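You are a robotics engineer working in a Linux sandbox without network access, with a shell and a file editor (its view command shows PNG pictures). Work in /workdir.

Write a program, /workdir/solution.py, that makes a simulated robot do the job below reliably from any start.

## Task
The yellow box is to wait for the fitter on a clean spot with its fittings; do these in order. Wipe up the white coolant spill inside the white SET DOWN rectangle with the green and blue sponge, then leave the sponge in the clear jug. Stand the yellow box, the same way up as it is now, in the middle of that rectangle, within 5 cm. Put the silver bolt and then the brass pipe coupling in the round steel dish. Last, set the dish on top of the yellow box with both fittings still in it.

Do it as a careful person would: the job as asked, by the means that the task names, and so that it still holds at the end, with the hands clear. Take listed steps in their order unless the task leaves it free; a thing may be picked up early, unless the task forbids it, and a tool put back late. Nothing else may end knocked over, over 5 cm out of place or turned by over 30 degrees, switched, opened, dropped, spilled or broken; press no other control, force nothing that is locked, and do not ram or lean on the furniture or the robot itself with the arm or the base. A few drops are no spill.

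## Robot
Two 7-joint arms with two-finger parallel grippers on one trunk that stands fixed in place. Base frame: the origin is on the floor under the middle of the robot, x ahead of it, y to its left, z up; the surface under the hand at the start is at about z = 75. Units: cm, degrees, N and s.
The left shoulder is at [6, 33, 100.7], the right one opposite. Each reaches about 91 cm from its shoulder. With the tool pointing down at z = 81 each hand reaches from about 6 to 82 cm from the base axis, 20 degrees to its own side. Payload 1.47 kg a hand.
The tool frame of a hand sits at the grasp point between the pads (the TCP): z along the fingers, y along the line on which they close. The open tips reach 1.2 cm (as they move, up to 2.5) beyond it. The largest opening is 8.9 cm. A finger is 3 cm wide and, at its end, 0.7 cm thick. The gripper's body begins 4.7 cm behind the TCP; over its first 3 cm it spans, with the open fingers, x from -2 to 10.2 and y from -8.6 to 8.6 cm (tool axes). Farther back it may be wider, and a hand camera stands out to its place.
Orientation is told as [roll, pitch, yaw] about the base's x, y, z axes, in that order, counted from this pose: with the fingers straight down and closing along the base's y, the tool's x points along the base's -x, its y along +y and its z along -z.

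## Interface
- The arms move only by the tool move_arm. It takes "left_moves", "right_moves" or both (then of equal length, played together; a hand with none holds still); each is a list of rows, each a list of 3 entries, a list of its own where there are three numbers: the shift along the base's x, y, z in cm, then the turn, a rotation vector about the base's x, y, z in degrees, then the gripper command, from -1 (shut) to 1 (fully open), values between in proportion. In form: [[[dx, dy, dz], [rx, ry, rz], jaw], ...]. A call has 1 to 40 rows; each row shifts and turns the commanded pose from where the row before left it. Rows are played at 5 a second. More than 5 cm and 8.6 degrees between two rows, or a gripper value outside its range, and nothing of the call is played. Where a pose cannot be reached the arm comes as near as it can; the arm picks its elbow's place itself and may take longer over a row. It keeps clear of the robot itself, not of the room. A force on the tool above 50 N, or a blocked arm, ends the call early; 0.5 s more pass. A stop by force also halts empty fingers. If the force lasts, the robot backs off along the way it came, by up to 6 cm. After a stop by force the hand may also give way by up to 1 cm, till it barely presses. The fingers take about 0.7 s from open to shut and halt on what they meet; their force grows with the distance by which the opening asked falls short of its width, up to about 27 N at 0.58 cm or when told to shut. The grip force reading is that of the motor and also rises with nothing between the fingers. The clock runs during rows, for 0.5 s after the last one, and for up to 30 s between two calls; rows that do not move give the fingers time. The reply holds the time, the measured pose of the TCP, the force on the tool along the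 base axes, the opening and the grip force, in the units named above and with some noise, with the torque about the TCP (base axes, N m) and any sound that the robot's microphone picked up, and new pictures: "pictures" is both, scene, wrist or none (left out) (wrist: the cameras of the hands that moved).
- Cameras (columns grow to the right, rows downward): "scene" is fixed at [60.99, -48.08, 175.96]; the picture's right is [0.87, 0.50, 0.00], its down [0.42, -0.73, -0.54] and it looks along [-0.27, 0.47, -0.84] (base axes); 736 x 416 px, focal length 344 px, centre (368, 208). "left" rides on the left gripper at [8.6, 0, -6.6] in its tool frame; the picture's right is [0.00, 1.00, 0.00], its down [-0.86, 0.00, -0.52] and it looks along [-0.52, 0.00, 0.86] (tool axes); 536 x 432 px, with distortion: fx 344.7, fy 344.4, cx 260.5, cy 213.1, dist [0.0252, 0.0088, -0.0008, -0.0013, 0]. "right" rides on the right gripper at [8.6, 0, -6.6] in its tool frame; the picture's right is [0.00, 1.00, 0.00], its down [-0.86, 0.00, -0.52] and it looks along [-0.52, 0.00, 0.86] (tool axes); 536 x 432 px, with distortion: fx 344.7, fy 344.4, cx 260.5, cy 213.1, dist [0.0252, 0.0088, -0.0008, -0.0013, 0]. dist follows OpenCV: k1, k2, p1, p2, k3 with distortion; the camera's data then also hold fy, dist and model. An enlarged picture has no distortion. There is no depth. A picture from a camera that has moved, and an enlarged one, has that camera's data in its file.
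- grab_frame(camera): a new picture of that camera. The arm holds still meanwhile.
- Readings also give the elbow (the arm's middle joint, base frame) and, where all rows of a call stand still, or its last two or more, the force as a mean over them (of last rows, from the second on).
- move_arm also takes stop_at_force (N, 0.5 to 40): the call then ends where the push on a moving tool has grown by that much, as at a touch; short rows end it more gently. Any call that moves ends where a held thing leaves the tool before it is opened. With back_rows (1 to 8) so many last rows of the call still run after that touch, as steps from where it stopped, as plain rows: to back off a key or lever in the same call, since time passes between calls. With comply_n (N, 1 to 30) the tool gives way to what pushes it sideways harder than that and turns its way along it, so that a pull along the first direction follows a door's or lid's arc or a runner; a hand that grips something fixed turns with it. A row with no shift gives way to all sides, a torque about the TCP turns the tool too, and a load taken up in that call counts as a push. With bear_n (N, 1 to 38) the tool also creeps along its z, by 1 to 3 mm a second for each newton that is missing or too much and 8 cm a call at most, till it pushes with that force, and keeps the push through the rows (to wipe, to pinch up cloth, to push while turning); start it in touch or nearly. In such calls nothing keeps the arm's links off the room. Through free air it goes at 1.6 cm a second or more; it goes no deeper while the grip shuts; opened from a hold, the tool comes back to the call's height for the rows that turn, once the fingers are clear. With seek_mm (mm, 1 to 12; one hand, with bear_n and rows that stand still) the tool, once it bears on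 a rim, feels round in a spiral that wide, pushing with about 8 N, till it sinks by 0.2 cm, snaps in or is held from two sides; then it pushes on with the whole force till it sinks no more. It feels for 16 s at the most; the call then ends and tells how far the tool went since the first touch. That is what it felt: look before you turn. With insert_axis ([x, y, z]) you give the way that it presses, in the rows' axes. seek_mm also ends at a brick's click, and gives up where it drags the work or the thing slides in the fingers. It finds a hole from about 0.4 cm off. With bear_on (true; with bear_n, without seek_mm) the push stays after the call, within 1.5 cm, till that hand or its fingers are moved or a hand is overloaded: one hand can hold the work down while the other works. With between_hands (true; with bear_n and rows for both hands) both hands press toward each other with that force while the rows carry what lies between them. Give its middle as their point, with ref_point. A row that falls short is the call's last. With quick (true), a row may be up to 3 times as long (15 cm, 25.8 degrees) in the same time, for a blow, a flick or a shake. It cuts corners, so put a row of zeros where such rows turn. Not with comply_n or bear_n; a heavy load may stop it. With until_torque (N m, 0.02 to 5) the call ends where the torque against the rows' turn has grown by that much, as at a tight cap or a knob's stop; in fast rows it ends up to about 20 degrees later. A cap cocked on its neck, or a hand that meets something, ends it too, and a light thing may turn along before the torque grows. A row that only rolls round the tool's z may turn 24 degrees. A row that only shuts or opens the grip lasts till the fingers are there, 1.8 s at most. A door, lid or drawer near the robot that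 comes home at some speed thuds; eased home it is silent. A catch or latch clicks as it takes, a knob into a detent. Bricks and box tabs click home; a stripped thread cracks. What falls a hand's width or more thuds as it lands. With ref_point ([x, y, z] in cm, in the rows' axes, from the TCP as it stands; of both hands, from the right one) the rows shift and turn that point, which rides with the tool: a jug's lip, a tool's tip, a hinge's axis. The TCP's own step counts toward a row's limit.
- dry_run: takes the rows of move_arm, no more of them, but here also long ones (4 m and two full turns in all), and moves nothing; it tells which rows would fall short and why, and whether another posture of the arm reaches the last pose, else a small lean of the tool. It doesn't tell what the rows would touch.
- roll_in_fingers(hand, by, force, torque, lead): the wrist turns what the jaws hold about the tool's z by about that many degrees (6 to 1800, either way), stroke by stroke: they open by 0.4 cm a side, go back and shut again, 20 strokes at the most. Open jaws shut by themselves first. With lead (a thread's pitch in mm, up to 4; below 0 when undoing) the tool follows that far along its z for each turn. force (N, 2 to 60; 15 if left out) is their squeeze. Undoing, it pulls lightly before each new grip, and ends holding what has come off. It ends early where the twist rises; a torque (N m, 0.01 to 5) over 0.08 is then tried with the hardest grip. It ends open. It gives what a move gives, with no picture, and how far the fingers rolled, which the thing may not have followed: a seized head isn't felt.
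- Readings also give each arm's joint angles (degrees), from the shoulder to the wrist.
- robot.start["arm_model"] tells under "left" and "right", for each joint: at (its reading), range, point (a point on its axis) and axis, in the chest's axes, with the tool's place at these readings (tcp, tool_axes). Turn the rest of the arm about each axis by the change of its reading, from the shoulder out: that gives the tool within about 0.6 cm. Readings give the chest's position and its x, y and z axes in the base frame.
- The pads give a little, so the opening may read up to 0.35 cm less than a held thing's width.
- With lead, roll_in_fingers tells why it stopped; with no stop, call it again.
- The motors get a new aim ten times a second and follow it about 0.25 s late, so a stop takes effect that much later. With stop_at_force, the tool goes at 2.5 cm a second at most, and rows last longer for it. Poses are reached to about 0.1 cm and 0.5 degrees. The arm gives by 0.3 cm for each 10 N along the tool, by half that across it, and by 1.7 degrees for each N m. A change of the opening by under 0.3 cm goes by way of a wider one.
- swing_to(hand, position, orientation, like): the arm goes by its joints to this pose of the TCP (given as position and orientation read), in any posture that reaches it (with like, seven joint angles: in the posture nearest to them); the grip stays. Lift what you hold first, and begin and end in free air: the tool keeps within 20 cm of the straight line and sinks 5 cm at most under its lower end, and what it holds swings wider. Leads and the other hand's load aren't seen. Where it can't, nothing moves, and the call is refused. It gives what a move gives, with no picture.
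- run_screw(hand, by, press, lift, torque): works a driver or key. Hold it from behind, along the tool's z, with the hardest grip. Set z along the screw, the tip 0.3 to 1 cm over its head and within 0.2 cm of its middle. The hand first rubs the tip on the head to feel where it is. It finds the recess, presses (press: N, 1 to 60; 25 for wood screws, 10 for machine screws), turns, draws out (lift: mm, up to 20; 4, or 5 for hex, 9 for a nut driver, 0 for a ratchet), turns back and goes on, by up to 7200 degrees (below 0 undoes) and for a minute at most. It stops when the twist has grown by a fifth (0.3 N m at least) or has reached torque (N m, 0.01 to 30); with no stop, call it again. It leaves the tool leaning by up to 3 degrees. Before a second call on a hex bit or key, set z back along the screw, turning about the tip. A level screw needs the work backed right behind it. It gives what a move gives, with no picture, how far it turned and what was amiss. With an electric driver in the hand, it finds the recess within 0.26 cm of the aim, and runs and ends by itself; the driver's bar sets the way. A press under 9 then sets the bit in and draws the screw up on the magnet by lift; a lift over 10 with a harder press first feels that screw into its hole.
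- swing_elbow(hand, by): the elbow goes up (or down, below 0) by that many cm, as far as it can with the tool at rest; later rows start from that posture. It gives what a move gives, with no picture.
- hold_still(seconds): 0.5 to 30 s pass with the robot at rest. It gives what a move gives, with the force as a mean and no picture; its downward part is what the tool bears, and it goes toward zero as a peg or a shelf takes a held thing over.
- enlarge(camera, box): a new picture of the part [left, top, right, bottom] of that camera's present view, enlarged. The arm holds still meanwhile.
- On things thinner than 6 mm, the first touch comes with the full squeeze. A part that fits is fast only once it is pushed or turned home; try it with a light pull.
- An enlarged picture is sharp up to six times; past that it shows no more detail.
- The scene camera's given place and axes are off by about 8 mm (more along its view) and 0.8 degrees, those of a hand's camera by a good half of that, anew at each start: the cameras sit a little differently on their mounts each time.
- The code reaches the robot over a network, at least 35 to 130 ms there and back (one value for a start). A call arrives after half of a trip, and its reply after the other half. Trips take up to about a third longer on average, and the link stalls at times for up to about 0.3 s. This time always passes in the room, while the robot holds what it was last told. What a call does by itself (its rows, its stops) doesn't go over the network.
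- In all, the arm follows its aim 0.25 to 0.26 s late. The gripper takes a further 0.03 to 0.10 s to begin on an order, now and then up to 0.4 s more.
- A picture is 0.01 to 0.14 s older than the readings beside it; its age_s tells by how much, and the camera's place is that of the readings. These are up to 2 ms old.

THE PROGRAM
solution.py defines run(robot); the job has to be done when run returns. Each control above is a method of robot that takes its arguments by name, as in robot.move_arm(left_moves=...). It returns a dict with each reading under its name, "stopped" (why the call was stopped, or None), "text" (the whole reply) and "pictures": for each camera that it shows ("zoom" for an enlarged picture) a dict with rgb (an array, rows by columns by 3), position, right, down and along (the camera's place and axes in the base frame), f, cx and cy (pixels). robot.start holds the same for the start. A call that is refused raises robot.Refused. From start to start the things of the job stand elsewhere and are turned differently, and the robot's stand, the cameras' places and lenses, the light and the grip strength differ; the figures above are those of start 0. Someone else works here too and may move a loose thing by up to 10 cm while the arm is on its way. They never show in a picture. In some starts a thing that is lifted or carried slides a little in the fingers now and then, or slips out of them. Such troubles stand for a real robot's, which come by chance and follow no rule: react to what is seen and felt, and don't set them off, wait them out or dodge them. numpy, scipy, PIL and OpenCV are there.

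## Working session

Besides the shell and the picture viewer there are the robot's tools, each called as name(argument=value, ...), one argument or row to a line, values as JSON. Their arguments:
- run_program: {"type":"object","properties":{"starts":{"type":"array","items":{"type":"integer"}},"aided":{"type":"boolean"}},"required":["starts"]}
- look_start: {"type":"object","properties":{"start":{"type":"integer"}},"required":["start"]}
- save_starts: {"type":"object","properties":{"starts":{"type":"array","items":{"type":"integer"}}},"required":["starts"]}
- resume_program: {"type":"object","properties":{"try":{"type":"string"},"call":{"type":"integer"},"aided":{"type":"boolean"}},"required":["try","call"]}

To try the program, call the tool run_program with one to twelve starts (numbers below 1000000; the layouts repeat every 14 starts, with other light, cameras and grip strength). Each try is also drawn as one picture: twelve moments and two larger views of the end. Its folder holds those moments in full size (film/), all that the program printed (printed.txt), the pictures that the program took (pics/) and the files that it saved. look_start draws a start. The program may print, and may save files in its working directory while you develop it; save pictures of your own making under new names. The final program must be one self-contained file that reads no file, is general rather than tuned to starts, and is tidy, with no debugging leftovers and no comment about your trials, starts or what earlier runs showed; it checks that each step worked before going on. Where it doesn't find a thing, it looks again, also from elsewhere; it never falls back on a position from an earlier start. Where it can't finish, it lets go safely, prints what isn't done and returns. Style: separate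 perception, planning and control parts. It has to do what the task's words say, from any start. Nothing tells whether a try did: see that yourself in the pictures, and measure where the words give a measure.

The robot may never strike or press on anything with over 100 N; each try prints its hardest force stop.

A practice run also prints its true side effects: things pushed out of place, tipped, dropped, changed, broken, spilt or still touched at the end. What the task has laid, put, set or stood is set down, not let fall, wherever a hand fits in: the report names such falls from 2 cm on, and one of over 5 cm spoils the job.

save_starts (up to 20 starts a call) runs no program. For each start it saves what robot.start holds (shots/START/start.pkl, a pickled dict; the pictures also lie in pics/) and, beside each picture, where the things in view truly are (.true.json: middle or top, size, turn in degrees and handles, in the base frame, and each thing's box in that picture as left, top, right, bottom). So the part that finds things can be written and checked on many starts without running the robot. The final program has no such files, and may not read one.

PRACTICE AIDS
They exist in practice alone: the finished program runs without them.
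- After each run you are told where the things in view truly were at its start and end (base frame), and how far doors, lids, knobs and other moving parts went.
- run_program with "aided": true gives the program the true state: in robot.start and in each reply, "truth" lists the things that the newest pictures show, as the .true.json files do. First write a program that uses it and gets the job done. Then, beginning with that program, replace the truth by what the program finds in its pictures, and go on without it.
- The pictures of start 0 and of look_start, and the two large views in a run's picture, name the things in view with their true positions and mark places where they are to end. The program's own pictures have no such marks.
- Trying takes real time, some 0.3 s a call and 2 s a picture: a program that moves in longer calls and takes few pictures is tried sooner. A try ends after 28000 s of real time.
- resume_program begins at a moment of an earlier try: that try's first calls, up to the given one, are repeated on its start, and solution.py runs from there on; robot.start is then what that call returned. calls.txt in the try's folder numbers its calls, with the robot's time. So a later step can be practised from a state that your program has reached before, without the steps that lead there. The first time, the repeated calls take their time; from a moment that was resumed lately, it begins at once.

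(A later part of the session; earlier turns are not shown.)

```bash
cd /workdir && cat src/00_head.py src/51_lookout.py src/52_worker.py src/60_job.py
```

```text
"""Clean the SET DOWN area, stand the yellow box on it and put the dish with its fittings on top.

The parts are, in order: the things' dimensions, geometry, perception, planning, control and the job.
Lengths are in cm, forces in N and angles in degrees, in the robot's base frame unless told otherwise.
"""
import itertools
from dataclasses import dataclass, replace
from functools import cached_property

import cv2
import numpy as np
from scipy import ndimage, optimize
from scipy.spatial.transform import Rotation

# ======================================================================================================
# Dimensions
# ======================================================================================================

BENCH_Z = 75.0
AREA_SIZE = (21.6, 42.0)                    # outside of the SET DOWN tape
TAPE_WIDTH = 0.8
LABEL = ((-9.1, -7.2), (-5.9, 7.2))         # corners of the lettered label, from the middle of the area

# Length, width and height. The box is open at its own -x; the jug's handle is at its own +x.
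SIZE = {"sponge": (9.6, 6.6, 3.2), "box": (15.6, 25.0, 21.6), "jug": (12.0, 12.0, 14.5), "dish": (15.0, 15.0, 4.2),
        "bolt": (5.8, 1.2, 1.4), "coupling": (5.2, 2.9, 2.7)}
FITTINGS = ("bolt", "coupling")
RINGS = {"jug": ((4.15, 0.0), (4.95, 0.0), (5.9, 14.5)), "dish": ((6.3, 1.2), (7.5, 4.0))}     # radius and height
JUG_HANDLE = ((5.5, -1.2, 3.0), (10.3, 1.2, 13.2))
JUG_SPOUT = ((-7.2, -1.5, 11.0), (-5.0, 1.5, 14.5))
JUG_EDGES = (((6.3, -1.2), (9.5, -1.2), 13.0), ((6.3, 1.2), (9.5, 1.2), 13.0), ((9.8, -0.9), (9.8, 0.9), 12.6),
             ((-7.0, -0.8), (-4.6, -3.8), 14.5), ((-7.0, 0.8), (-4.6, 3.8), 14.5))      # two ends and the height
DISH_WALL_SLOPE = 20.0
DISH_FLOOR = 1.4                            # its height above the foot
BOX_LIP_X = -6.3                            # free edge of the top sheet
BOX_MASS_X = 2.2                            # centre of mass

# The bench and its fixed equipment, as (low corner, high corner) from the middle of the SET DOWN area.
WORKTOP = ((-35.5, -75.0), (10.6, 35.0))
EQUIPMENT = {
    "fixtures": ((12.3, -60.0, 0.0), (45.0, 24.0, 11.0)),
    "control box": ((-5.0, 24.5, 0.0), (35.0, 38.0, 10.5)),
    "left fence": ((-42.0, 43.0, -75.0), (60.0, 80.0, 150.0)),
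    "right fence": ((-42.0, -120.0, -75.0), (60.0, -82.0, 150.0)),
    "machine": ((30.0, -110.0, 0.0), (90.0, 80.0, 150.0)),
}

HANDS = ("left", "right")
FULL_GAP = 8.88


class Setback(Exception):
    """A step didn't work out; it is worth looking again and repeating it."""


class GiveUp(Exception):
    """A step can't be done."""



# ======================================================================================================
# Control: looking
# ======================================================================================================

# Where the TCP stands for a picture, from the middle of the area, with the tool's heading and pitch.
VIEWPOINTS = {"left": (((-20.0, 6.0, 44.0), 35.0, 18.0), ((-8.0, 10.0, 36.0), 180.0, 20.0)),
              "right": (((-20.0, -46.0, 44.0), -30.0, 18.0), ((-16.0, -26.0, 38.0), 180.0, 20.0))}
MORE_VIEWPOINTS = {"left": (((-24.0, 10.0, 36.0), 90.0, 20.0), ((-18.0, -6.0, 36.0), -120.0, 20.0)),
                   "right": (((-22.0, -52.0, 36.0), -120.0, 20.0), ((-22.0, -24.0, 36.0), 70.0, 20.0))}
STRAIGHT_AHEAD = Pose.upright((58.0, 10.0, BENCH_Z))


class Lookout:
    """Takes the cameras to where they see the bench, and reads the scene from their pictures."""

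    def __init__(self, robot, arms):
        self.robot, self.arms = robot, arms
        self.models = {hand: arm.model for hand, arm in arms.items()}
        self.corrections = {}
        self.scene = self.overview = None
        self.missed = []        # the things that a fresh picture didn't show where they were expected

    def view_of(self, camera, picture):
        view = View.of(camera, picture, self.corrections.get(camera, NO_CORRECTION))
        return view.without_balls(np.vstack([arm.balls for arm in self.arms.values()]))

    def view(self, camera):
        return self.view_of(camera, self.robot.grab_frame(camera=camera)["pictures"][camera])

    def tour(self, arm, poses, enough=None):
        """The views from those of the poses that the arm gets to; it ends at its rest."""
        views, bodies = [], Planner(self.models, arm.hand, self.scene).bodies()
        for pose in poses:
            joints = arm.model.posture(pose) if len(views) != enough else None
            swings = joints is not None and arm.course.swings_to(Course(arm.model, pose, joints), bodies)
            if swings:
                arm.swing(swings)
                views.append(self.view(arm.hand))
        arm.park(bodies)
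        return views

    def round_of(self, viewpoints):
        views = []
        for hand, arm in self.arms.items():
            arm.park(Planner(self.models, hand, self.scene).bodies())
        for hand, arm in self.arms.items():
            views += self.tour(arm, [self.scene.area @ Pose(np.array(point), tool_axes(heading, pitch))
                                     for point, heading, pitch in viewpoints[hand]])
        return views

    def close_views(self, spot, count):
        """Views of the spot from near by, across each other: from above or, where that is out of reach, aslant."""
        hand = nearest_first(self.models, spot.p)[0]
        headings = np.array([100.0, -160.0, 30.0, -90.0]) * (1.0 if hand == "left" else -1.0)
        outward = heading_of(spot.p - self.models[hand].shoulder)
        ways = [(heading, 5.0, 6.0, 22.0) for heading in headings]
        ways += [(outward + turned, -12.0, 10.0, 17.0) for turned in (45.0, -45.0, 0.0)]
        poses = [Pose(spot.p - back * direction(heading), tool_axes(heading, pitch))
                 .at_height(max(spot.p[2] + up, SWING_Z + 2.5)) for heading, pitch, back, up in ways]
        return self.tour(self.arms[hand], poses, count)

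    def first_views(self):
        """Finds the area, and with its tape how the hand cameras sit; gives the views that this took."""
        area = find_area([self.view_of(*shown) for shown in self.robot.start["pictures"].items()])
        for _ in range(3):
            self.scene = Scene(area or STRAIGHT_AHEAD, {})
            views = self.round_of(VIEWPOINTS)
            area = find_area(views) or find_area([self.view("scene"), *self.round_of(MORE_VIEWPOINTS)])
            if area and level_distance(area.p, self.scene.area.p) < 6.0:
                area, self.corrections = fit_area(views, area)
                self.scene = Scene(area, {})
                return [view.corrected(self.corrections[view.hand]) for view in views]
        raise GiveUp("the SET DOWN rectangle isn't to be seen")

    def survey(self):
        """The scene as it is now, and the views of it. What isn't seen at once is looked for from more places."""
        views = self.round_of(VIEWPOINTS) if self.corrections else self.first_views()
        scene = read_scene(views, self.scene)
        if len(scene.things) < len(SIZE):
            views += self.round_of(MORE_VIEWPOINTS)
            if "dish" in scene.things:
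                views += self.close_views(scene["dish"].pose, 2)
            scene = read_scene(views, self.scene)
        jug = scene.things.get("jug")
        if jug and jug is not self.scene.things.get("jug"):
            self.scene = scene
            turned = turned_to_handle(jug.pose, views + self.close_views(jug.pose, 1))
            scene = scene.with_thing(replace(jug, pose=turned))
        self.scene, self.overview = scene, self.view("scene")
        return scene, views

    def expect(self, thing):
        self.scene = self.scene.with_thing(thing)

    def confirm(self, name, arm, load=()):
        """The thing as a fresh picture shows it. The box is too big for the hand's camera, so the fixed one looks."""
        last = self.scene[name]
        if name == "box":
            moved = colour_has_spread(name, self.overview, self.view("scene").without(load), last.bodies[0])
            seen = None if moved else last
        else:
            seen = find_again(name, [self.view(arm.hand).without(load)], self.scene)
        if seen is None:
            self.missed.append(last)
            # Where the surveys keep finding it in the same place, they are believed.
            if sum(thing.name == name and level_distance(thing.pose.p, last.pose.p) < 1.0 for thing in self.missed) < 3:
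                raise Setback(f"the {name} isn't where it was")
        return seen or last


# ======================================================================================================
# Control: carrying out an errand
# ======================================================================================================

# What the hand reads with the thing in it: least and most opening, least grip force, least weight.
HELD = {"sponge": (1.0, 8.0, 2.0, -np.inf), "box": (0.05, 1.5, 8.0, 5.0), "dish": (0.05, 1.5, 8.0, 1.0),
        "bolt": (0.4, 6.2, 8.0, -np.inf), "coupling": (2.0, 5.6, 8.0, -np.inf)}
SHUT_GAP = 0.05


class Worker:
    """Takes a thing and puts it down as planned, checking each stage. The hand always ends empty and at rest."""

    def __init__(self, lookout, errand, reach):
        self.lookout, self.errand, self.reach = lookout, errand, reach
        self.arm, self.planner = lookout.arms[reach.hand], Planner(lookout.models, reach.hand, lookout.scene)
        self.thing, self.grasp = lookout.scene[errand.name], reach.grasp
        self.grip = self.grasp.pose.inverse() @ self.thing.pose
        self.stop = None        # the grasp or place that the hand is in

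    def run(self):
        try:
            self.approach()
            if self.errand.drags:
                self.drag()
            else:
                self.carry()
        finally:
            self.withdraw()

    def approach(self):
        """Goes to the outside of the grasp, looks whether the thing is still there, and feels its way in."""
        arm = self.arm
        arm.swing(self.reach.swings)
        arm.go(self.reach.way_down.poses, stop_at_force=8.0)
        self.stop = replace(self.grasp, opening=FULL_GAP)
        seen = self.lookout.confirm(self.thing.name, arm)
        self.stop = self.grasp = self.grasp.moved(seen.pose @ self.thing.pose.inverse())
        arm.set_gap(self.grasp.opening)
        arm.go(leg(arm.aim, self.grasp.outside))
        if arm.feel(self.grasp.pose, 5.0) > 0.6:
            raise Setback(f"the fingers met something on the way to the {self.thing.name}")
        if self.thing.name == "box":
            self.lookout.confirm("box", arm)

    def drag(self):
        arm, self.stop = self.arm, None
        if arm.feel(self.grasp.pose.raised(-2.5), 6.0) < 0.05:
            raise Setback(f"the fingers didn't find the top of the {self.thing.name}")
        self.grip = arm.aim.inverse() @ self.grasp.pose @ self.grip
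        arm.go(self.delivery().across.poses)

    def carry(self):
        arm = self.arm
        arm.set_gap(self.grasp.squeeze)
        arm.trail = []
        try:
            arm.go(leg(arm.aim, self.grasp.pose.raised(self.grasp.lift), 1.0))
            self.stop = None
            self.check_hold()
            if self.errand.strokes:
                self.wipe()
            self.set_down(self.bring())
        except Setback:
            if self.holds():
                self.put_back()
            elif self.thing.name in ("box", "dish") and arm.gap > SHUT_GAP:
                self.put_down()     # it has sagged, and would hang on a finger
            raise

    def holds(self):
        least, most, force, weight = HELD[self.thing.name]
        return self.arm.weigh() > weight and least <= self.arm.gap <= most and self.arm.read("grasp_force") > force

    def check_hold(self):
        if not self.holds():
            raise Setback(f"the {self.thing.name} isn't in the hand")

    def wipe(self):
        arm = self.arm
        strokes = self.planner.strokes(self.errand, arm.course, self.grip, arm.gap)
        if strokes is None:
            raise Setback("there is no room to wipe")
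        above, wiped, _ = strokes
        arm.go(above.poses)
        if not 0.05 < arm.feel(wiped.poses[0].raised(-1.5), 5.0) < 3.0:
            raise Setback("the sponge didn't come down on the bench")
        arm.go(polyline([arm.aim, *(corner.at_height(arm.aim.p[2] - 0.1) for corner in wiped.poses[1:])], 1.5))
        arm.go(leg(arm.aim, arm.aim.raised(3.0)))
        self.check_hold()

    def delivery(self):
        delivery = self.planner.delivery(self.errand, self.arm.course, self.grip, self.arm.gap)
        if delivery is None:
            raise Setback(f"there is no way on with the {self.thing.name}")
        return delivery

    def bring(self):
        """Carries the thing to just above its place, and looks whether its holder is still there; gives the place."""
        arm, holder, delivery = self.arm, self.errand.holder, self.delivery()
        arm.go(delivery.across.poses)
        self.check_hold()
        if not holder:
            return delivery.place
        load = [body.hull(0.8) for body in replace(self.thing, pose=arm.pose @ self.grip).bodies]
        seen = self.lookout.confirm(holder, arm, load)
        place = delivery.place.moved(Pose.upright(seen.pose.p - self.planner.scene[holder].pose.p))
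        arm.go(leg(arm.aim, place.pose.raised(place.lift)))
        return place

    def set_down(self, place):
        """Lowers the thing till it rests, and lets go."""
        beyond = 1.2 if place.press else 0.0
        left = self.arm.feel(place.pose.raised(-beyond), place.press or 3.0)
        if left > beyond + 2.0 or (place.press and left < 0.05):
            raise Setback(f"the {self.thing.name} didn't come to rest where it should")
        self.let_go(place)
        if self.thing.name != "sponge":
            self.lookout.expect(replace(self.thing, stowed=self.errand.holder is not None))

    def let_go(self, place):
        self.arm.set_gap(place.opening)
        self.stop = place.moved(Pose.upright(self.arm.aim.p - place.pose.p))
        self.thing = replace(self.thing, pose=self.arm.aim @ self.grip)

    def put_back(self):
        """Takes the thing back the way it came."""
        arm, lifted = self.arm, self.grasp.pose.p[2] + self.grasp.lift - 0.01
        way = list(itertools.dropwhile(lambda pose: pose.p[2] < lifted, arm.trail))
        arm.retreat(polyline([arm.aim, *way[::-1]]))
        self.put_down()

    def put_down(self):
        """Lowers the thing where it is, to the height that it was taken at, and lets go."""
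        arm = self.arm
        arm.feel(arm.aim.at_height(self.grasp.pose.p[2] - 1.2), self.grasp.press)
        self.let_go(self.grasp.moved(arm.aim @ self.grasp.pose.inverse()))

    def withdraw(self):
        arm, name = self.arm, self.thing.name
        stop = self.stop or Stop(arm.aim, self.grasp.opening if arm.gap > SHUT_GAP else 0.0, arm.aim.backed(9.0))
        if arm.asked_gap < stop.opening:
            arm.set_gap(stop.opening)
        afterwards = self.planner.around(name) + self.thing.bodies
        if arm.aim.p[2] < SWING_Z - 1.0:
            out = self.planner.way_out(arm.course, stop, self.planner.around(name, self.errand.holder), afterwards)
            straight_up = polyline([arm.aim, stop.outside, high_poses(arm.model, stop.outside)[0]])
            arm.retreat(out.poses if out else straight_up)
        if arm.asked_gap < FULL_GAP:
            arm.set_gap(FULL_GAP)
        arm.park(afterwards)


# ======================================================================================================
# The job
# ======================================================================================================

STEPS = {"spill": "the spill is not wiped up", "sponge": "the sponge is not in the jug",
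         "box": "the box is not in the middle of the rectangle", "bolt": "the bolt is not in the dish",
         "coupling": "the coupling is not in the dish", "dish": "the dish is not on the box"}
MOST_TRIES = 9          # for each step
MOST_SETBACKS = 20
MOST_WIPES = 3
BOX_TOLERANCE = 3.5


class Job:
    """Looks at the bench, does the first step that isn't done, and looks again, until all are."""

    def __init__(self, robot):
        readings = dict(robot.start)
        self.lookout = Lookout(robot, {hand: Arm(robot, readings, hand) for hand in HANDS})
        self.failed_grasps = []
        self.spill, self.wipes = (), 0
        self.undone = list(STEPS)

    def run(self):
        tries, setbacks = dict.fromkeys(STEPS, 0), 0
        while setbacks < MOST_SETBACKS:
            try:
                scene = self.take_stock()
                steps = [step for step in self.undone if step != "spill" or self.wipes < MOST_WIPES]
                if not steps or tries[steps[0]] == MOST_TRIES:
                    return
                tries[steps[0]] += 1
                self.work_on(steps[0], scene)
            except Setback as setback:
                setbacks += 1
                print(f"Setback: {setback}.")

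    def take_stock(self):
        scene, views = self.lookout.survey()
        if not ("sponge" in scene.things and scene["sponge"].stowed):
            self.spill = self.look_for_spill(scene, views)
        self.undone = [step for step in STEPS if not self.is_done(step, scene)]
        return scene

    def look_for_spill(self, scene, views):
        """Points that span what is left of the spill. Before the first wipe, one that isn't seen may be anywhere."""
        spill = find_spill(scene.hiding(views), scene.area)
        if len(spill) or self.wipes:
            return spill
        spill = find_spill(scene.hiding(self.lookout.close_views(scene.area, 3)), scene.area)
        return spill if len(spill) else scene.area.to_world(corners_between((-7.5, -12.0, 0.0), (7.5, 12.0, 0.0)))

    def is_done(self, step, scene):
        if step == "spill":
            return self.wipes > 0 and len(self.spill) == 0
        if step not in scene.things:
            return False
        if step == "box":
            return level_distance(scene["box"].pose.p, scene.area.p) < BOX_TOLERANCE
        return scene[step].stowed

    def errands_for(self, step, scene):
        """The errands that make room for the step, the one that does it, and those that help if it can't be done."""
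        models = self.lookout.models
        loose = [name for name in FITTINGS if name in scene.things and not scene[name].stowed]
        if step == "spill":
            clearing = [moving_aside(name, models) for name in loose if lies_in(scene[name], [area_body(scene)], 0.0)]
            return [*clearing, wiping(self.spill, models), dragging(models)]
        if step == "sponge":
            return [stowing(step), relaying(models), dragging(models)]
        if step == "box":
            clearing = [moving_aside(name, models) for name in loose
                        if lies_in(scene[name], kept_clear(scene), 1.5) or hemmed_in(name, scene, models)]
            return [*clearing, STANDING_BOX, FETCHING_BOX]
        return [stowing(step), *([moving_aside(step, models)] if step in FITTINGS else [])]

    def work_on(self, step, scene):
        errands = self.errands_for(step, scene)
        plans = ((errand, plan_errand(errand, scene, self.lookout.models, self.failed_grasps)) for errand in errands)
        plan = roomiest((plan for plan in plans if plan[1]), lambda plan: plan[1].way_in.room, 1.0, most=len(errands))
        if plan is None:
            raise Setback(f"there is no way to take the {errands[0].name}")
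        errand, reach = plan
        try:
            Worker(self.lookout, errand, reach).run()
        except Setback:
            self.failed_grasps.append(reach.grasp.pose)
            raise
        self.wipes += errand.strokes is not None


def run(robot):
    job = Job(robot)
    try:
        job.run()
    except GiveUp as trouble:
        print(f"Stopped: {trouble}.")
    print("Not done: " + "; ".join(STEPS[step] for step in job.undone) + "." if job.undone else "The job is done.")
```

```bash
cd /workdir && cat src/40_errands.py src/41_task.py
```

```text
# ======================================================================================================
# Planning: errands, each of which takes a thing and puts it down elsewhere
# ======================================================================================================

SWING_Z = BENCH_Z + 31.0                    # the empty hand swings only from this height up
ROOMY = 1.5                                 # a plan with this much room needs no better one
WRIST_DOWN = ((0.0, 70.0),)                 # joints five and six to start from, for a hand that points down
WRIST_LEVEL = ((-120.0, 50.0), (120.0, 50.0))


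@dataclass(frozen=True, eq=False)
class Stop:
    """A pose at which the hand grips or lets go, and how the empty hand gets in or out."""
    pose: Pose
    opening: float
    outside: Pose
    squeeze: float = 0.0    # the opening asked for in the grip
    lift: float = 3.0       # the full hand comes and goes straight over this height
    press: float = 3.5      # the push that tells that the thing is down; with none it is let go unsupported
    rank: float = 0.0       # the lower, the better

    def moved(self, change):
        return replace(self, pose=change @ self.pose, outside=change @ self.outside)


@dataclass(frozen=True, eq=False)
class Errand:
    """grasps(scene, shoulder) and places(scene, grip, tool) give the stops to choose from, the best first."""
    name: str
    grasps: object
    places: object
    holder: str = None
    strokes: object = None  # what is done with the thing on the way
    drags: bool = False     # the thing isn't lifted, but slid along under the fingertips
    wrists: tuple = WRIST_DOWN
    step: float = 4.0
    margin: float = 1.5


@dataclass(frozen=True, eq=False)
class Reach:
    """The way of the empty hand: swings to above the thing, then rows to the outside of the grasp and into it."""
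    hand: str
    grasp: Stop
    swings: list
    way_down: Course
    way_in: Course


@dataclass(frozen=True, eq=False)
class Delivery:
    """The way of the full hand to just above the place."""
    place: Stop
    across: Course
    room: float


@dataclass(frozen=True, eq=False)
class Planner:
    """Plans for one arm, while the other is at rest."""
    models: dict
    hand: str
    scene: Scene

    @property
    def model(self):
        return self.models[self.hand]

    @cached_property
    def fixed(self):
        return self.scene.equipment + [model.resting_body for model in self.models.values() if model is not self.model]

    def bodies(self, *but):
        return self.fixed + self.scene.bodies(*but)

    def around(self, name, *but):
        """The bodies that are left when the thing is taken with what is in it."""
        return self.bodies(name, *self.scene.contents(name), *but)

    def reach(self, name, grasp, wrist):
        """The reach from the arm's rest to the grasp, or None."""
        narrow, wide = hand_balls(grasp.opening), hand_balls(FULL_GAP)
        beside = self.bodies(name, self.scene[name].stowed and HOLDERS[name])
        if clearance(place_balls(grasp.pose, narrow), beside) < 0.3:
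            return None
        for pose in high_poses(self.model, grasp.outside):
            joints = self.model.posture(pose, wrist)
            if joints is None:
                continue
            entry = Course(self.model, pose, joints)
            way_down = entry.straight(grasp.outside, wide, self.bodies(), 1.0, 4.5)
            way_in = way_down and way_down.onward().straight(grasp.pose, narrow, beside)
            swings = way_in and self.model.rest.swings_to(entry, self.bodies())
            if swings:
                return Reach(self.hand, grasp, swings, way_down, way_in)
        return None

    def way_out(self, course, stop, beside, afterwards):
        """The course of the empty hand from the stop to a pose from which it can swing to its rest; or None."""
        out = course.straight(stop.outside, hand_balls(stop.opening), beside)
        for pose in high_poses(self.model, stop.outside) if out else ():
            up = out.straight(pose, hand_balls(stop.opening), beside, 1.0, 4.5)
            if up and up.swings_to(self.model.rest, afterwards):
                return up
        return None

    def delivery(self, errand, course, grip, gap):
        """A good delivery for a hand that has lifted the thing, or None; grip is the thing's pose in the tool frame."""
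        thing = self.scene[errand.name]
        shape, around = loaded_shape(thing, grip, gap), self.around(errand.name)
        handle = self.scene["jug"].bodies[1:2] if errand.holder == "jug" else []
        beside = self.around(errand.name, errand.holder) + handle

        def deliveries():
            for place in errand.places(self.scene, grip, course.pose):
                if clearance(place_balls(place.pose, np.vstack([shape, hand_balls(place.opening)])), beside) < 0.3:
                    continue
                if self.model.solve(course.joints, place.pose, rounds=20) is None:
                    continue
                carry = course.straight if errand.drags else course.travel
                across = carry(place.pose.raised(place.lift), shape, around, errand.margin, errand.step)
                down = across and across.straight(place.pose, shape, beside)
                afterwards = around + replace(thing, pose=place.pose @ grip).bodies
                away = down and self.way_out(down, place, beside, afterwards)
                if away:
                    yield Delivery(place, across, away.room)

        return roomiest(deliveries(), lambda delivery: delivery.room, min(ROOMY, course.room), most=4)

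    def strokes(self, errand, course, grip, gap):
        shape = loaded_shape(self.scene[errand.name], grip, gap)
        return errand.strokes(self.scene, course, grip, shape, self.around(errand.name))

    def whole(self, errand, grasp, wrist):
        """The reach to the grasp, if the whole errand can be done from it; else None."""
        reach = self.reach(errand.name, grasp, wrist)
        if reach is None:
            return None
        thing = self.scene[errand.name]
        grip = grasp.pose.inverse() @ thing.pose
        clear = self.around(errand.name, thing.stowed and HOLDERS[errand.name])
        course = reach.way_in.straight(grasp.pose.raised(grasp.lift), loaded_shape(thing, grip, grasp.squeeze), clear)
        if course and errand.strokes:
            course = (self.strokes(errand, course, grip, grasp.squeeze) or [None])[-1]
        return reach if course and self.delivery(errand, course.onward(), grip, grasp.squeeze) else None


def plan_errand(errand, scene, models, failed=()):
    """The reach with which one of the arms can do the whole errand, or None. Grasps that have failed come last."""
    def rank(choice):
        _, grasp, _ = choice
        alike = [old for old in failed if np.allclose(grasp.pose.R, old.R, atol=0.1)]
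        return grasp.rank + sum(level_distance(grasp.pose.p, old.p) < 1.0 for old in alike)

    planners = [Planner(models, hand, scene) for hand in nearest_first(models, scene[errand.name].pose.p)]
    choices = [(planner, grasp, wrist) for planner in planners
               for grasp in errand.grasps(scene, planner.model.shoulder) for wrist in errand.wrists]
    reaches = (planner.whole(errand, grasp, wrist) for planner, grasp, wrist in sorted(choices, key=rank))
    return roomiest(filter(None, reaches), lambda reach: reach.way_in.room, ROOMY, most=6)


def roomiest(plans, room, enough, most):
    """The first plan with enough room, or else the one with the most among the first few."""
    tried = []
    for plan in itertools.islice(plans, most):
        if room(plan) >= enough:
            return plan
        tried.append(plan)
    return max(tried, key=room, default=None)


def loaded_shape(thing, grip, gap):
    """The hand's balls with the thing in it."""
    points = replace(thing, pose=Pose.upright((0.0, 0.0, 0.0))).bodies[0].surface()
    return np.vstack([hand_balls(gap), np.insert(grip.to_world(points), 3, 0.0, axis=1)])


def high_poses(model, pose):
    """Poses above this one from which the hand may swing, drawn toward the shoulder if need be."""
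    inward = direction(heading_of(model.shoulder - pose.p))
    height = max(pose.p[2], SWING_Z + 6.0 * abs(pose.R[2, 1]))
    return [pose.at_height(height + more).shifted(pull * inward) for pull, more in ((0.0, 0.0), (9.0, 0.0), (4.0, 8.0))]


def nearest_first(models, point):
    return sorted(models, key=lambda hand: level_distance(models[hand].shoulder, point))


def by_turn(stops, tool):
    """The stops, those first that take the least turn from the tool's pose."""
    return sorted(stops, key=lambda stop: -np.trace(stop.pose.R @ tool.R.T))


def tip_depth(gap, pitch):
    """How far the lowest corner of the fingertips lies below the TCP."""
    return tip_reach(gap) * np.cos(np.radians(pitch)) + 1.55 * abs(np.sin(np.radians(pitch)))


# ======================================================================================================
# Planning: the grasps and places of this job
# ======================================================================================================

def from_above(pose, opening, squeeze, hover=10.0, lift=3.0):
    """A stop that is entered along the fingers; the more upright these are, the better."""
    return Stop(pose, opening, pose.backed(hover), squeeze, lift, rank=round(1.0 + pose.R[2, 2], 2))


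def graspable(name, grasps, scene, models, hands=HANDS, count=2, room=2.5):
    """Whether one of the hands gets to one of the first few grasps with that much room to spare."""
    for hand, grasp in itertools.product(hands, grasps(scene, None)[:count]):
        planner = Planner(models, hand, scene)
        reach = planner.reach(name, grasp, WRIST_DOWN[0])
        if reach:
            balls = planner.model.balls(reach.way_in.joints, hand_balls(grasp.opening))
            if clearance(balls, planner.bodies(name)) > room:
                return True
    return False


def sponge_cross_grasps(scene, shoulder):
    """From above across the sponge's width, with the fingertips clear of the bench."""
    sponge = scene["sponge"]
    _, width, height = sponge.size
    poses = [sponge.pose @ Pose((height + 0.2) * UP, tool_axes(flip, pitch))
             for pitch in (0.0, 20.0, -20.0, 35.0) for flip in (0.0, 180.0)]
    return [from_above(pose, min(width + 2.5, FULL_GAP), 0.7 * width) for pose in poses]


def sponge_end_grasps(scene, shoulder):
    """Across the sponge's width at its very end, with the fingers pointing along it as nearly as they can."""
    sponge = scene["sponge"]
    length, width, height = sponge.size
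    opening, squeeze = min(width + 2.5, FULL_GAP), 0.5 * width
    if height > length:
        poses = [sponge.pose @ Pose((height - 0.3) * UP, tool_axes(flip)) for flip in (0.0, 180.0)]
        return [from_above(pose, opening, squeeze) for pose in poses]
    stops = []
    for pitch, flip in itertools.product((63.0, 55.0), (0.0, 180.0)):
        point = (length / 2 - 0.2) * direction(flip) + max(height / 2 + 1.0, tip_depth(squeeze, pitch) + 0.3) * UP
        pose = sponge.pose @ Pose(point, tool_axes(flip, pitch))
        stops.append(Stop(pose, opening, pose.backed(5.0).raised(5.0), squeeze))
    return stops


def jug_places(scene, grip, tool):
    """The sponge hangs almost upright over the jug's floor; the hand's linkage stays just above the rim."""
    jug, sponge = scene["jug"], scene["sponge"]
    middle = grip.to_world(sponge.size[2] / 2 * UP)
    pitch = -15.0 if sponge.size[0] > sponge.size[2] else 0.0
    stops = []
    for heading in np.arange(0.0, 360.0, 20.0):
        axes = tool_axes(heading, pitch)
        point = jug.pose.p - pitch / 20.0 * direction(heading) - axes @ middle
        pose = Pose(point, axes).at_height(jug.pose.p[2] + jug.size[2] - 2.6)
        stops.append(Stop(pose, sponge.size[1] + 0.3, pose.backed(8.0), lift=14.5, press=0.0))
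    return by_turn(stops, tool)


def sponge_lay_places(models, spill=()):
    """Places that leave the spill's spot in view, and from which the sponge can be taken by its end."""
    wet, tried = np.reshape(spill, (-1, 3)), {}

    def suits(scene, spot, hands):
        laid, key = replace(scene["sponge"], pose=spot), (*np.round(spot.p, 1), round(spot.yaw) % 180, *hands)
        if key not in tried:
            tried[key] = (np.all(laid.bodies[0].distance(wet) > 1.5) and not lies_in(laid, scene.bodies("sponge"), 1.5)
                          and graspable("sponge", sponge_end_grasps, scene.with_thing(laid), models, hands))
        return tried[key]

    def places(scene, grip, tool):
        now, hands = tool @ grip, nearest_first(models, scene["jug"].pose.p)
        opening = min(scene["sponge"].size[1] + 2.0, FULL_GAP)
        in_area, beside = ((-2.0, 3.0), (0.0, -9.0, 9.0, -14.0, 14.0)), ((-2.0, -11.0, -20.0), (-26.0, -18.0, 18.0))
        for grid, takers in ((in_area, hands[:1]), (in_area, hands[1:]), (beside, hands)):
            spots = [scene.area @ Pose.upright((x, y, 0.0), yaw)
                     for x, y, yaw in itertools.product(*grid, np.arange(0.0, 360.0, 30.0))]
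            spots.sort(key=lambda spot: level_distance(spot.p, now.p) + 0.1 * abs(wrap(spot.yaw - now.yaw)))
            for spot in spots:
                if suits(scene, spot, takers):
                    yield from_above(spot @ grip.inverse(), opening, 0.0, hover=5.0)
    return places


def wiping_strokes(spill):
    """Lanes along the area, to and fro, that cover the spill."""
    def strokes(scene, course, grip, shape, bodies):
        local = scene.area.to_local(spill)
        low, high = local.min(axis=0), local.max(axis=0)
        middle, half = (low[0] + high[0]) / 2, max((high[0] - low[0]) / 2 - 2.0, 2.0)
        lanes = middle + half * np.array([0.0, -1.0, 1.0, 0.0])
        now = (course.pose @ grip).yaw - scene.area.yaw
        turns = sorted(np.arange(0.0, 360.0, 45.0), key=lambda yaw: abs(wrap(yaw - now)) + 2 * (yaw % 180))
        for yaw, order in itertools.product(turns, (1, -1)):
            ends = (low[1] - 4.5, high[1] + 4.5)[::order]
            corners = [scene.area @ Pose.upright((x, y, 0.0), yaw) @ grip.inverse()
                       for lane, x in enumerate(lanes) for y in ends[::(-1) ** lane]]
            above = course.onward().travel(corners[0].raised(2.0), shape, bodies)
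            wiped = above and above.onward().along(polyline([above.pose, *corners], 2.0), shape, bodies, 0.8)
            lifted = wiped and wiped.onward().straight(corners[-1].raised(3.0), shape, bodies)
            if lifted:
                return above, replace(wiped, poses=tuple(corners)), lifted
        return None
    return strokes


def box_grasps(scene, shoulder):
    """The top sheet is pinched from the open side, with the fingers pointing at the centre of mass or close by."""
    box, stops = scene["box"], []
    for yaw, side in itertools.product((0.0, -10.0, 10.0, -20.0, 20.0, -28.0, 28.0), (90.0, -90.0)):
        x = BOX_LIP_X + np.interp(abs(yaw), (0.0, 20.0, 28.0), (4.0, 3.6, 3.05))       # the palm stays off the edge
        point = np.array([x, np.clip((x - BOX_MASS_X) * np.tan(np.radians(yaw)), -2.0, 2.0), box.size[2] - 0.12])
        pose = box.pose @ Pose(point, tool_axes(yaw, -90.0) @ turn("z", side))
        if pose.R[:, 0] @ box.pose.R[:, 0] < 0.01:      # the camera must not lead
            stops.append(Stop(pose, 3.0, pose.backed(9.0), 0.0, lift=1.5, press=8.0))
    return stops


def box_stops(spots, grip):
    poses = [spot @ Pose.upright((0.0, 0.0, 0.0), yaw) @ grip.inverse() for spot in spots for yaw in (0.0, 8.0, -8.0)]
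    return [Stop(pose, 2.0, pose.backed(9.0), lift=1.5, press=8.0) for pose in poses]


def box_places(scene, grip, tool):
    offsets = ((0.0, 0.0), (1.5, 0.0), (0.0, -2.0), (0.0, 2.0))
    return box_stops([scene.area @ Pose.upright((x, y, 0.0)) for x, y in offsets], grip)


def box_halts(scene, grip, tool):
    """Places on the way to the area, the farthest first, at which the box can be taken anew."""
    way = scene.area.p - scene["box"].pose.p
    return box_stops([scene.area.shifted(-left * way) for left in (0.4, 0.55, 0.7, 0.85)], grip)


def fitting_grasps(name, headings=(0.0, 180.0)):
    """From above, across the fitting or, at a heading of 90 degrees, from end to end."""
    leans = [*itertools.product((0.0, 20.0, -20.0, 35.0, -35.0), (0.0, 12.0, -12.0)), (0.0, 20.0), (0.0, -20.0)]

    def grasps(scene, shoulder):
        thing, stops = scene[name], []
        for (pitch, roll), heading in itertools.product(leans, headings):
            width = thing.size[1 if heading % 180 == 0 else 0]
            axes, opening = tool_axes(heading, pitch, roll), width + 2.4
            if opening * abs(np.sin(np.radians(roll))) > 0.7 * thing.size[2]:
                continue
            height = tip_depth(width, pitch) + 0.2 + abs(np.sin(np.radians(roll))) * opening / 2
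            point = axes[:, 2] * (height - thing.size[2] / 2) / axes[2, 2] + thing.size[2] / 2 * UP
            stops.append(from_above(thing.pose @ Pose(point, axes), opening, 0.0))
        return stops
    return grasps


def dish_places(name):
    """The first fitting goes to one side of the dish's floor, so that the second has room beside it."""
    def places(scene, grip, tool):
        dish, width = scene["dish"], scene[name].size[1]
        offsets = (3.2, -3.2) if name == "bolt" else (1.8, -1.8, 0.0)
        spots = [Pose.upright(dish.pose.p + DISH_FLOOR * UP, yaw) @ Pose.upright((0.0, offset, 0.0))
                 for yaw in (tool @ grip).yaw + np.arange(0.0, 360.0, 15.0) for offset in offsets]
        stops = [from_above(spot @ grip.inverse(), width + 1.0, 0.0, hover=7.0, lift=4.6) for spot in spots]
        return by_turn(stops, tool)
    return places


def sponge_presses(scene, shoulder):
    """The fingertips just over the sponge's top, in a row along it, and leaning either way if need be."""
    sponge = scene["sponge"]
    gap = 0.4 * sponge.size[0] - 1.4
    poses = [sponge.pose @ Pose((sponge.size[2] + 0.5) * UP, tool_axes(heading, pitch)).backed(tip_reach(gap))
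             for pitch in (0.0, -15.0, 15.0, -30.0, 30.0) for heading in (90.0, -90.0)]
    return [from_above(pose, gap, gap, lift=0.0) for pose in poses]


def open_places(name, lift, models):
    """Places on the bench from which the thing is easy to take.

    A fitting's are out of the way of the box and, if it can be, in reach of the hand that is nearer to the dish.
    """
    def places(scene, grip, tool):
        thing, now = scene[name], (tool @ grip).at_height(BENCH_Z)
        grasps = fitting_grasps(name) if name in FITTINGS else sponge_cross_grasps
        opening = min(np.abs(grip.R[1]) @ thing.size + 1.5, FULL_GAP)
        taken = kept_clear(scene) + scene.bodies(name)
        later, takers = scene, [HANDS]
        if name in FITTINGS:
            later = with_box_set(scene)
            takers = [[hand] for hand in nearest_first(models, scene.things.get("dish", thing).pose.p)]
        for hands, distance, heading in itertools.product(takers, (6, 10, *range(14, 57, 6)), range(0, 360, 30)):
            laid = replace(thing, pose=now.shifted(distance * direction(heading)))
            if not scene.on_worktop(laid.pose.p, 6.0) or (name in FITTINGS and lies_in(laid, taken, 4.0)):
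                continue
            if graspable(name, grasps, later.with_thing(laid), models, hands):
                yield from_above(laid.pose @ grip.inverse(), opening, 0.0, hover=7.0, lift=lift)
    return places


def with_box_set(scene):
    return scene.with_thing(Thing("box", scene.area, SIZE["box"]))


def hemmed_in(name, scene, models):
    """Whether the fitting will be hard to take once the box stands in the area."""
    return not graspable(name, fitting_grasps(name), with_box_set(scene), models, count=6, room=1.0)


def area_body(scene):
    return Block(scene.area, *standing((*AREA_SIZE, 5.0)))


def kept_clear(scene):
    """The bodies that no fitting should lie in: the area and the lane by which the box comes there."""
    box = scene.things.get("box")
    lane = [box.pose, *leg(box.pose, scene.area)] if box else []
    return [area_body(scene), *(Block(pose, *standing(SIZE["box"])) for pose in lane)]


def lies_in(thing, bodies, margin):
    return min(body.distance(thing.bodies[0].surface()).min() for body in bodies) < margin


def dish_grasps(scene, shoulder):
    """The wall is pinched, on the side toward the shoulder if it can be, with the fingers along its slope."""
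    dish, stops = scene["dish"], []
    radius, height = RINGS["dish"][1]
    nearest = heading_of(shoulder - dish.pose.p)
    for turned, side in itertools.product(sorted(np.arange(-160.0, 181.0, 20.0), key=abs), (1.0, -1.0)):
        outward = nearest + turned
        point = dish.pose.p + (radius - 0.2) * direction(outward) + (height - 0.05) * UP
        stops.append(from_above(Pose(point, tool_axes(outward + side * 90.0, 0.0, -side * DISH_WALL_SLOPE)), 3.0, 0.0))
    return stops


def box_top_places(scene, grip, tool):
    box = scene["box"]
    middle = box.pose.to_world(((BOX_LIP_X + box.size[0] / 2) / 2, -0.5, box.size[2]))
    poses = [Pose.upright(middle, (tool @ grip).yaw + yaw) @ grip.inverse() for yaw in np.arange(0.0, 360.0, 20.0)]
    return by_turn([from_above(pose, 2.4, 0.0, hover=7.0, lift=4.0) for pose in poses], tool)


def wiping(spill, models):
    return Errand("sponge", sponge_cross_grasps, sponge_lay_places(models, spill), strokes=wiping_strokes(spill))


def relaying(models):
    return Errand("sponge", sponge_cross_grasps, sponge_lay_places(models))


def stowing(name):
    """The errand that brings a thing to its holder."""
    if name == "sponge":
        return Errand(name, sponge_end_grasps, jug_places, HOLDERS[name])
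    if name == "dish":
        return Errand(name, dish_grasps, box_top_places, HOLDERS[name], step=3.0)
    return Errand(name, fitting_grasps(name), dish_places(name), HOLDERS[name])


def moving_aside(name, models):
    return Errand(name, fitting_grasps(name, (0.0, 180.0, 90.0, -90.0)), open_places(name, 3.0, models))


def dragging(models):
    return Errand("sponge", sponge_presses, open_places("sponge", 0.0, models), drags=True, step=1.0, margin=0.8)


STANDING_BOX = Errand("box", box_grasps, box_places, wrists=WRIST_LEVEL, step=2.5, margin=0.8)
FETCHING_BOX = replace(STANDING_BOX, places=box_halts)
```

```bash
cd /workdir && cat dev/replay.py dev/force.py dev/spy.py dev/hook.py; ls; ls runs 2>/dev/null | tail -30
```

```text
exec(open('/workdir/dev/surv.py').read())
def arm_balls(last):
    out=[]
    for h in HANDS:
        R=Rotation.from_euler('xyz',last[h+'_orientation'],degrees=True).as_matrix()@FINGERS_DOWN
        out+= [MODELS[h].balls(np.array(last[h+'_joint angles'],float),np.empty((0,4))),place_balls(Pose(np.array(last[h+'_position'],float),R),hand_balls(last[h+'_finger_gap']))]
    return np.vstack(out)
def view_of(e,C=None):
    return View.of(e['cam'],e['pic'],(C or {}).get(e['cam'],NO_CORRECTION)).without_balls(arm_balls(e['last']))
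def load_run(run):
    import re,json
    L=load_log(f'/workdir/runs/{run}/log.pkl'); state=dict(L[0]['last']); at={}
    for line in open(f'/workdir/runs/{run}/trace.txt'):
        if line[0].isdigit():
            for m in re.finditer(r' ([lr]) p(\[.*?\]) o(\[.*?\]) F\S+ T\S+ gap(\S+) g\S+ q(\[.*?\])',line):
                h={'l':'left','r':'right'}[m[1]]
                state.update({h+'_position':json.loads(m[2]),h+'_orientation':json.loads(m[3]),h+'_finger_gap':float(m[4]),h+'_joint angles':json.loads(m[5])})
            at[int(line.split()[0])]=dict(state)
    for e in L:
        if e['n']: e['last']=at[e['n']]
    return L
def surveys(run):
    """yields (n, views, T, area, entries)"""
    L=load_run(run); groups=[]; cur=[]
    for e in L:
        if e['n']==0: continue
        if e['cam']=='scene':
            if len(cur)>=3: groups.append(cur)
            cur=[]
        elif e['cam'] in HANDS and e['last'][e['cam']+'_position'][2]>105.5 and e['last'][e['cam']+'_finger_gap']>8.5: cur.append(e)
    C=None
    for g in groups:
        if C is None:
            vs=[view_of(e) for e in g[:4]]; area,C=fit_area(vs,find_area(vs))
        yield g[0]['n'],[view_of(e,C) for e in g],g[-1]['T'],area,g,C
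def truth_in_dish(T,name):
    t=T[{'coupling':'brass coupling'}.get(name,name)]['centre']; d=T['steel parts dish']['centre']
    return level_distance(t,d)<7 and abs(t[2]-d[2])<2.5
import random
_fitting_grasps = fitting_grasps
def _forced_fitting(name):
    base = _fitting_grasps(name)
    def grasps(scene, shoulder):
        stops = base(scene, shoulder)
        odd = [s for s in stops if abs(s.pose.R[2, 1]) > 0.3 or (abs(s.pose.R[2, 1]) > 0.1 and abs(s.pose.R[2, 0]) > 0.2)]
        random.shuffle(odd)
        return [replace(s, rank=-1.0) for s in odd] + stops
    return grasps
_stowing = stowing
def stowing(name):
    e = _stowing(name)
    return replace(e, grasps=_forced_fitting(name)) if name in FITTINGS else e
_sign = random.choice((0, 2))
def _slanted(scene, shoulder):
    stops = box_grasps(scene, shoulder)
    return [replace(s, rank=-1.0) for s in stops[-2:][::1 - _sign]] + stops
_errands_for = Job.errands_for
def _forced(self, step, scene):
    errands = _errands_for(self, step, scene)
    if step == "box":
        errands = [replace(e, grasps=_slanted) if e.name == "box" else e for e in errands]
        if level_distance(scene["box"].pose.p, scene.area.p) > 36.0:
            errands = errands[:-2] + errands[-1:] + errands[-2:-1]
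    return errands
Job.errands_for = _forced
_lay = sponge_lay_places
def sponge_lay_places(models, spill=()):
    base = _lay(models, spill)
    def places(scene, grip, tool):
        later = []
        for stop in base(scene, grip, tool):
            if abs(scene.area.to_local((stop.pose @ grip).p)[1]) > 17.0: yield stop
            else: later.append(stop)
        yield from later
    return places

class Spy:
    """dev only: logs calls, pictures and the truth"""
    def __init__(s, robot):
        s._r=robot; s.start=robot.start; s.Refused=robot.Refused; s.log=[]; s.T={}; s.n=0; s.tag='start'; s.f=open('trace.txt','w'); s.keep(robot.start)
    def keep(s,r):
        for t in r.get('truth') or []:
            if t['name'] not in ('sponge','measuring jug','yellow box','bolt','steel parts dish','brass coupling','fixture table set-down area'): continue
            o=s.T.get(t['name']); k='centre' if 'centre' in t else 'top'
            if o is not None and np.linalg.norm(np.subtract(o[k],t[k]))>0.45 or (o is not None and abs(wrap(o.get('yaw',0)-t.get('yaw',0)))>4):
                s.f.write(f"      TRUTH {t['name']} {o[k]} -> {t[k]} yaw {t.get('yaw')} tilt {t.get('tilt')}\n")
            s.T[t['name']]=t
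        for c,p in (r.get('pictures') or {}).items():
            p=dict(p); ok,buf=cv2.imencode('.png',p.pop('rgb')); p['png']=buf
            s.log.append(dict(tag=s.tag,n=s.n,cam=c,pic=p,T=dict(s.T),last={k:v for k,v in r.items() if k not in('pictures','text','arm_model','truth')}))
    def __getattr__(s,name):
        fn=getattr(s._r,name)
        def call(**k):
            s.n+=1
            try: r=fn(**k)
            except s.Refused as e:
                s.f.write(f'{s.n} {name} REFUSED {e}\n'); s.f.flush(); raise
            h=k.get('hand') or k.get('camera') or ('left' if 'left_moves' in k else 'right' if 'right_moves' in k else None)
            o={a:(len(b) if a.endswith('moves') else np.round(b,0).tolist() if isinstance(b,list) else b) for a,b in k.items() if a not in('hand','position','orientation')}
            line=f"{s.n} t{r.get('t')} {name} {o}"
            for h in ([h] if h in HANDS else HANDS if name=='hold_still' else []):
                if h+'_position' in r and name not in('grab_frame','enlarge'): line+=f" {h[0]} p{r[h+'_position']} o{r[h+'_orientation']} F{r[h+'_force']} T{r[h+'_torque']} gap{r[h+'_finger_gap']} g{r[h+'_grasp_force']} q{np.round(r[h+'_joint angles']).astype(int).tolist()}".replace(', ',',')
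            if r.get('stopped'): line+=' STOP '+str(r['stopped'])
            known=('t:','left_','right_','chest','left joints','right joints','stopped')
            extra=[l for l in r.get('text','').split('\n') if l and not l.startswith(known) and 'picture' not in l]
            if extra: line+=' | '+' | '.join(extra)[:300]
            s.f.write(line+'\n'); s.keep(r); s.f.flush()
            return r
        return call
    def save(s):
        import pickle; pickle.dump(s.log,open('log.pkl','wb'))


_run = run
def run(robot):
    robot = Spy(robot); G = globals()
    def DEBUG(*w):
        robot.f.write('   # ' + ' '.join(str(x) for x in w) + '\n'); robot.f.flush()
    def after(owner, name, log):
        fn = G[name] if owner is None else getattr(owner, name)
        def wrapped(*a, **k):
            r = fn(*a, **k); log(r, *a); return r
        G.__setitem__(name, wrapped) if owner is None else setattr(owner, name, wrapped)
    seen = []
    def short(m, t): return f"{m:.2f}@{t.pose.p[:2].round(1).tolist()}".replace(' ', '') if t and t.pose else '-'
    after(None, 'find_on_bench', lambda r, name, *a: seen.append(f"{name} {short(*r)}"))
    after(None, 'find_stowed', lambda r, name, *a: r[1] and seen.append(f"/{short(*r)}"))
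    def flush(tag):
        DEBUG(tag, ' '.join(seen)); seen.clear()
    after(None, 'read_scene', lambda r, *a: flush('scene'))
    after(None, 'find_again', lambda r, name, v, sc: flush(f"again (last {sc[name].pose.p[:2].round(1).tolist()})"))
    after(None, 'colour_has_spread', lambda r, *a: r and DEBUG('spread'))
    def stock(r, job):
        DEBUG('undone', job.undone, 'spill', len(job.spill)); robot.tag = 'undone'
    after(Job, 'take_stock', stock)
    def errand(r, w, lookout, e, reach):
        DEBUG('errand', e.name, e.holder or ('drag' if e.drags else 'wipe' if e.strokes else 'lay'), reach.hand, reach.grasp.pose.p.round(1), reach.way_in.joints.round())
        robot.tag = 'errand ' + e.name
    after(Worker, '__init__', errand)
    global print
    _print = print
    def print(*a):
        _print(f'[{robot.n}]', *a); DEBUG('PRINT', *a)
    try: _run(robot)
    finally: robot.save()
__pycache__
dev
pics
runs
shots
solution.py
src
start0
v
017_start206
017_start207
017_start208
017_start209
017_start210
017_start211
018_start212
018_start213
018_start214
018_start215
018_start216
018_start217
018_start218
018_start219
018_start220
018_start221
018_start222
018_start223
019_start200
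019_start206
019_start210
019_start214
019_start217
019_start220
020_start73
020_start75
020_start76
020_start77
020_start80
020_start84
```

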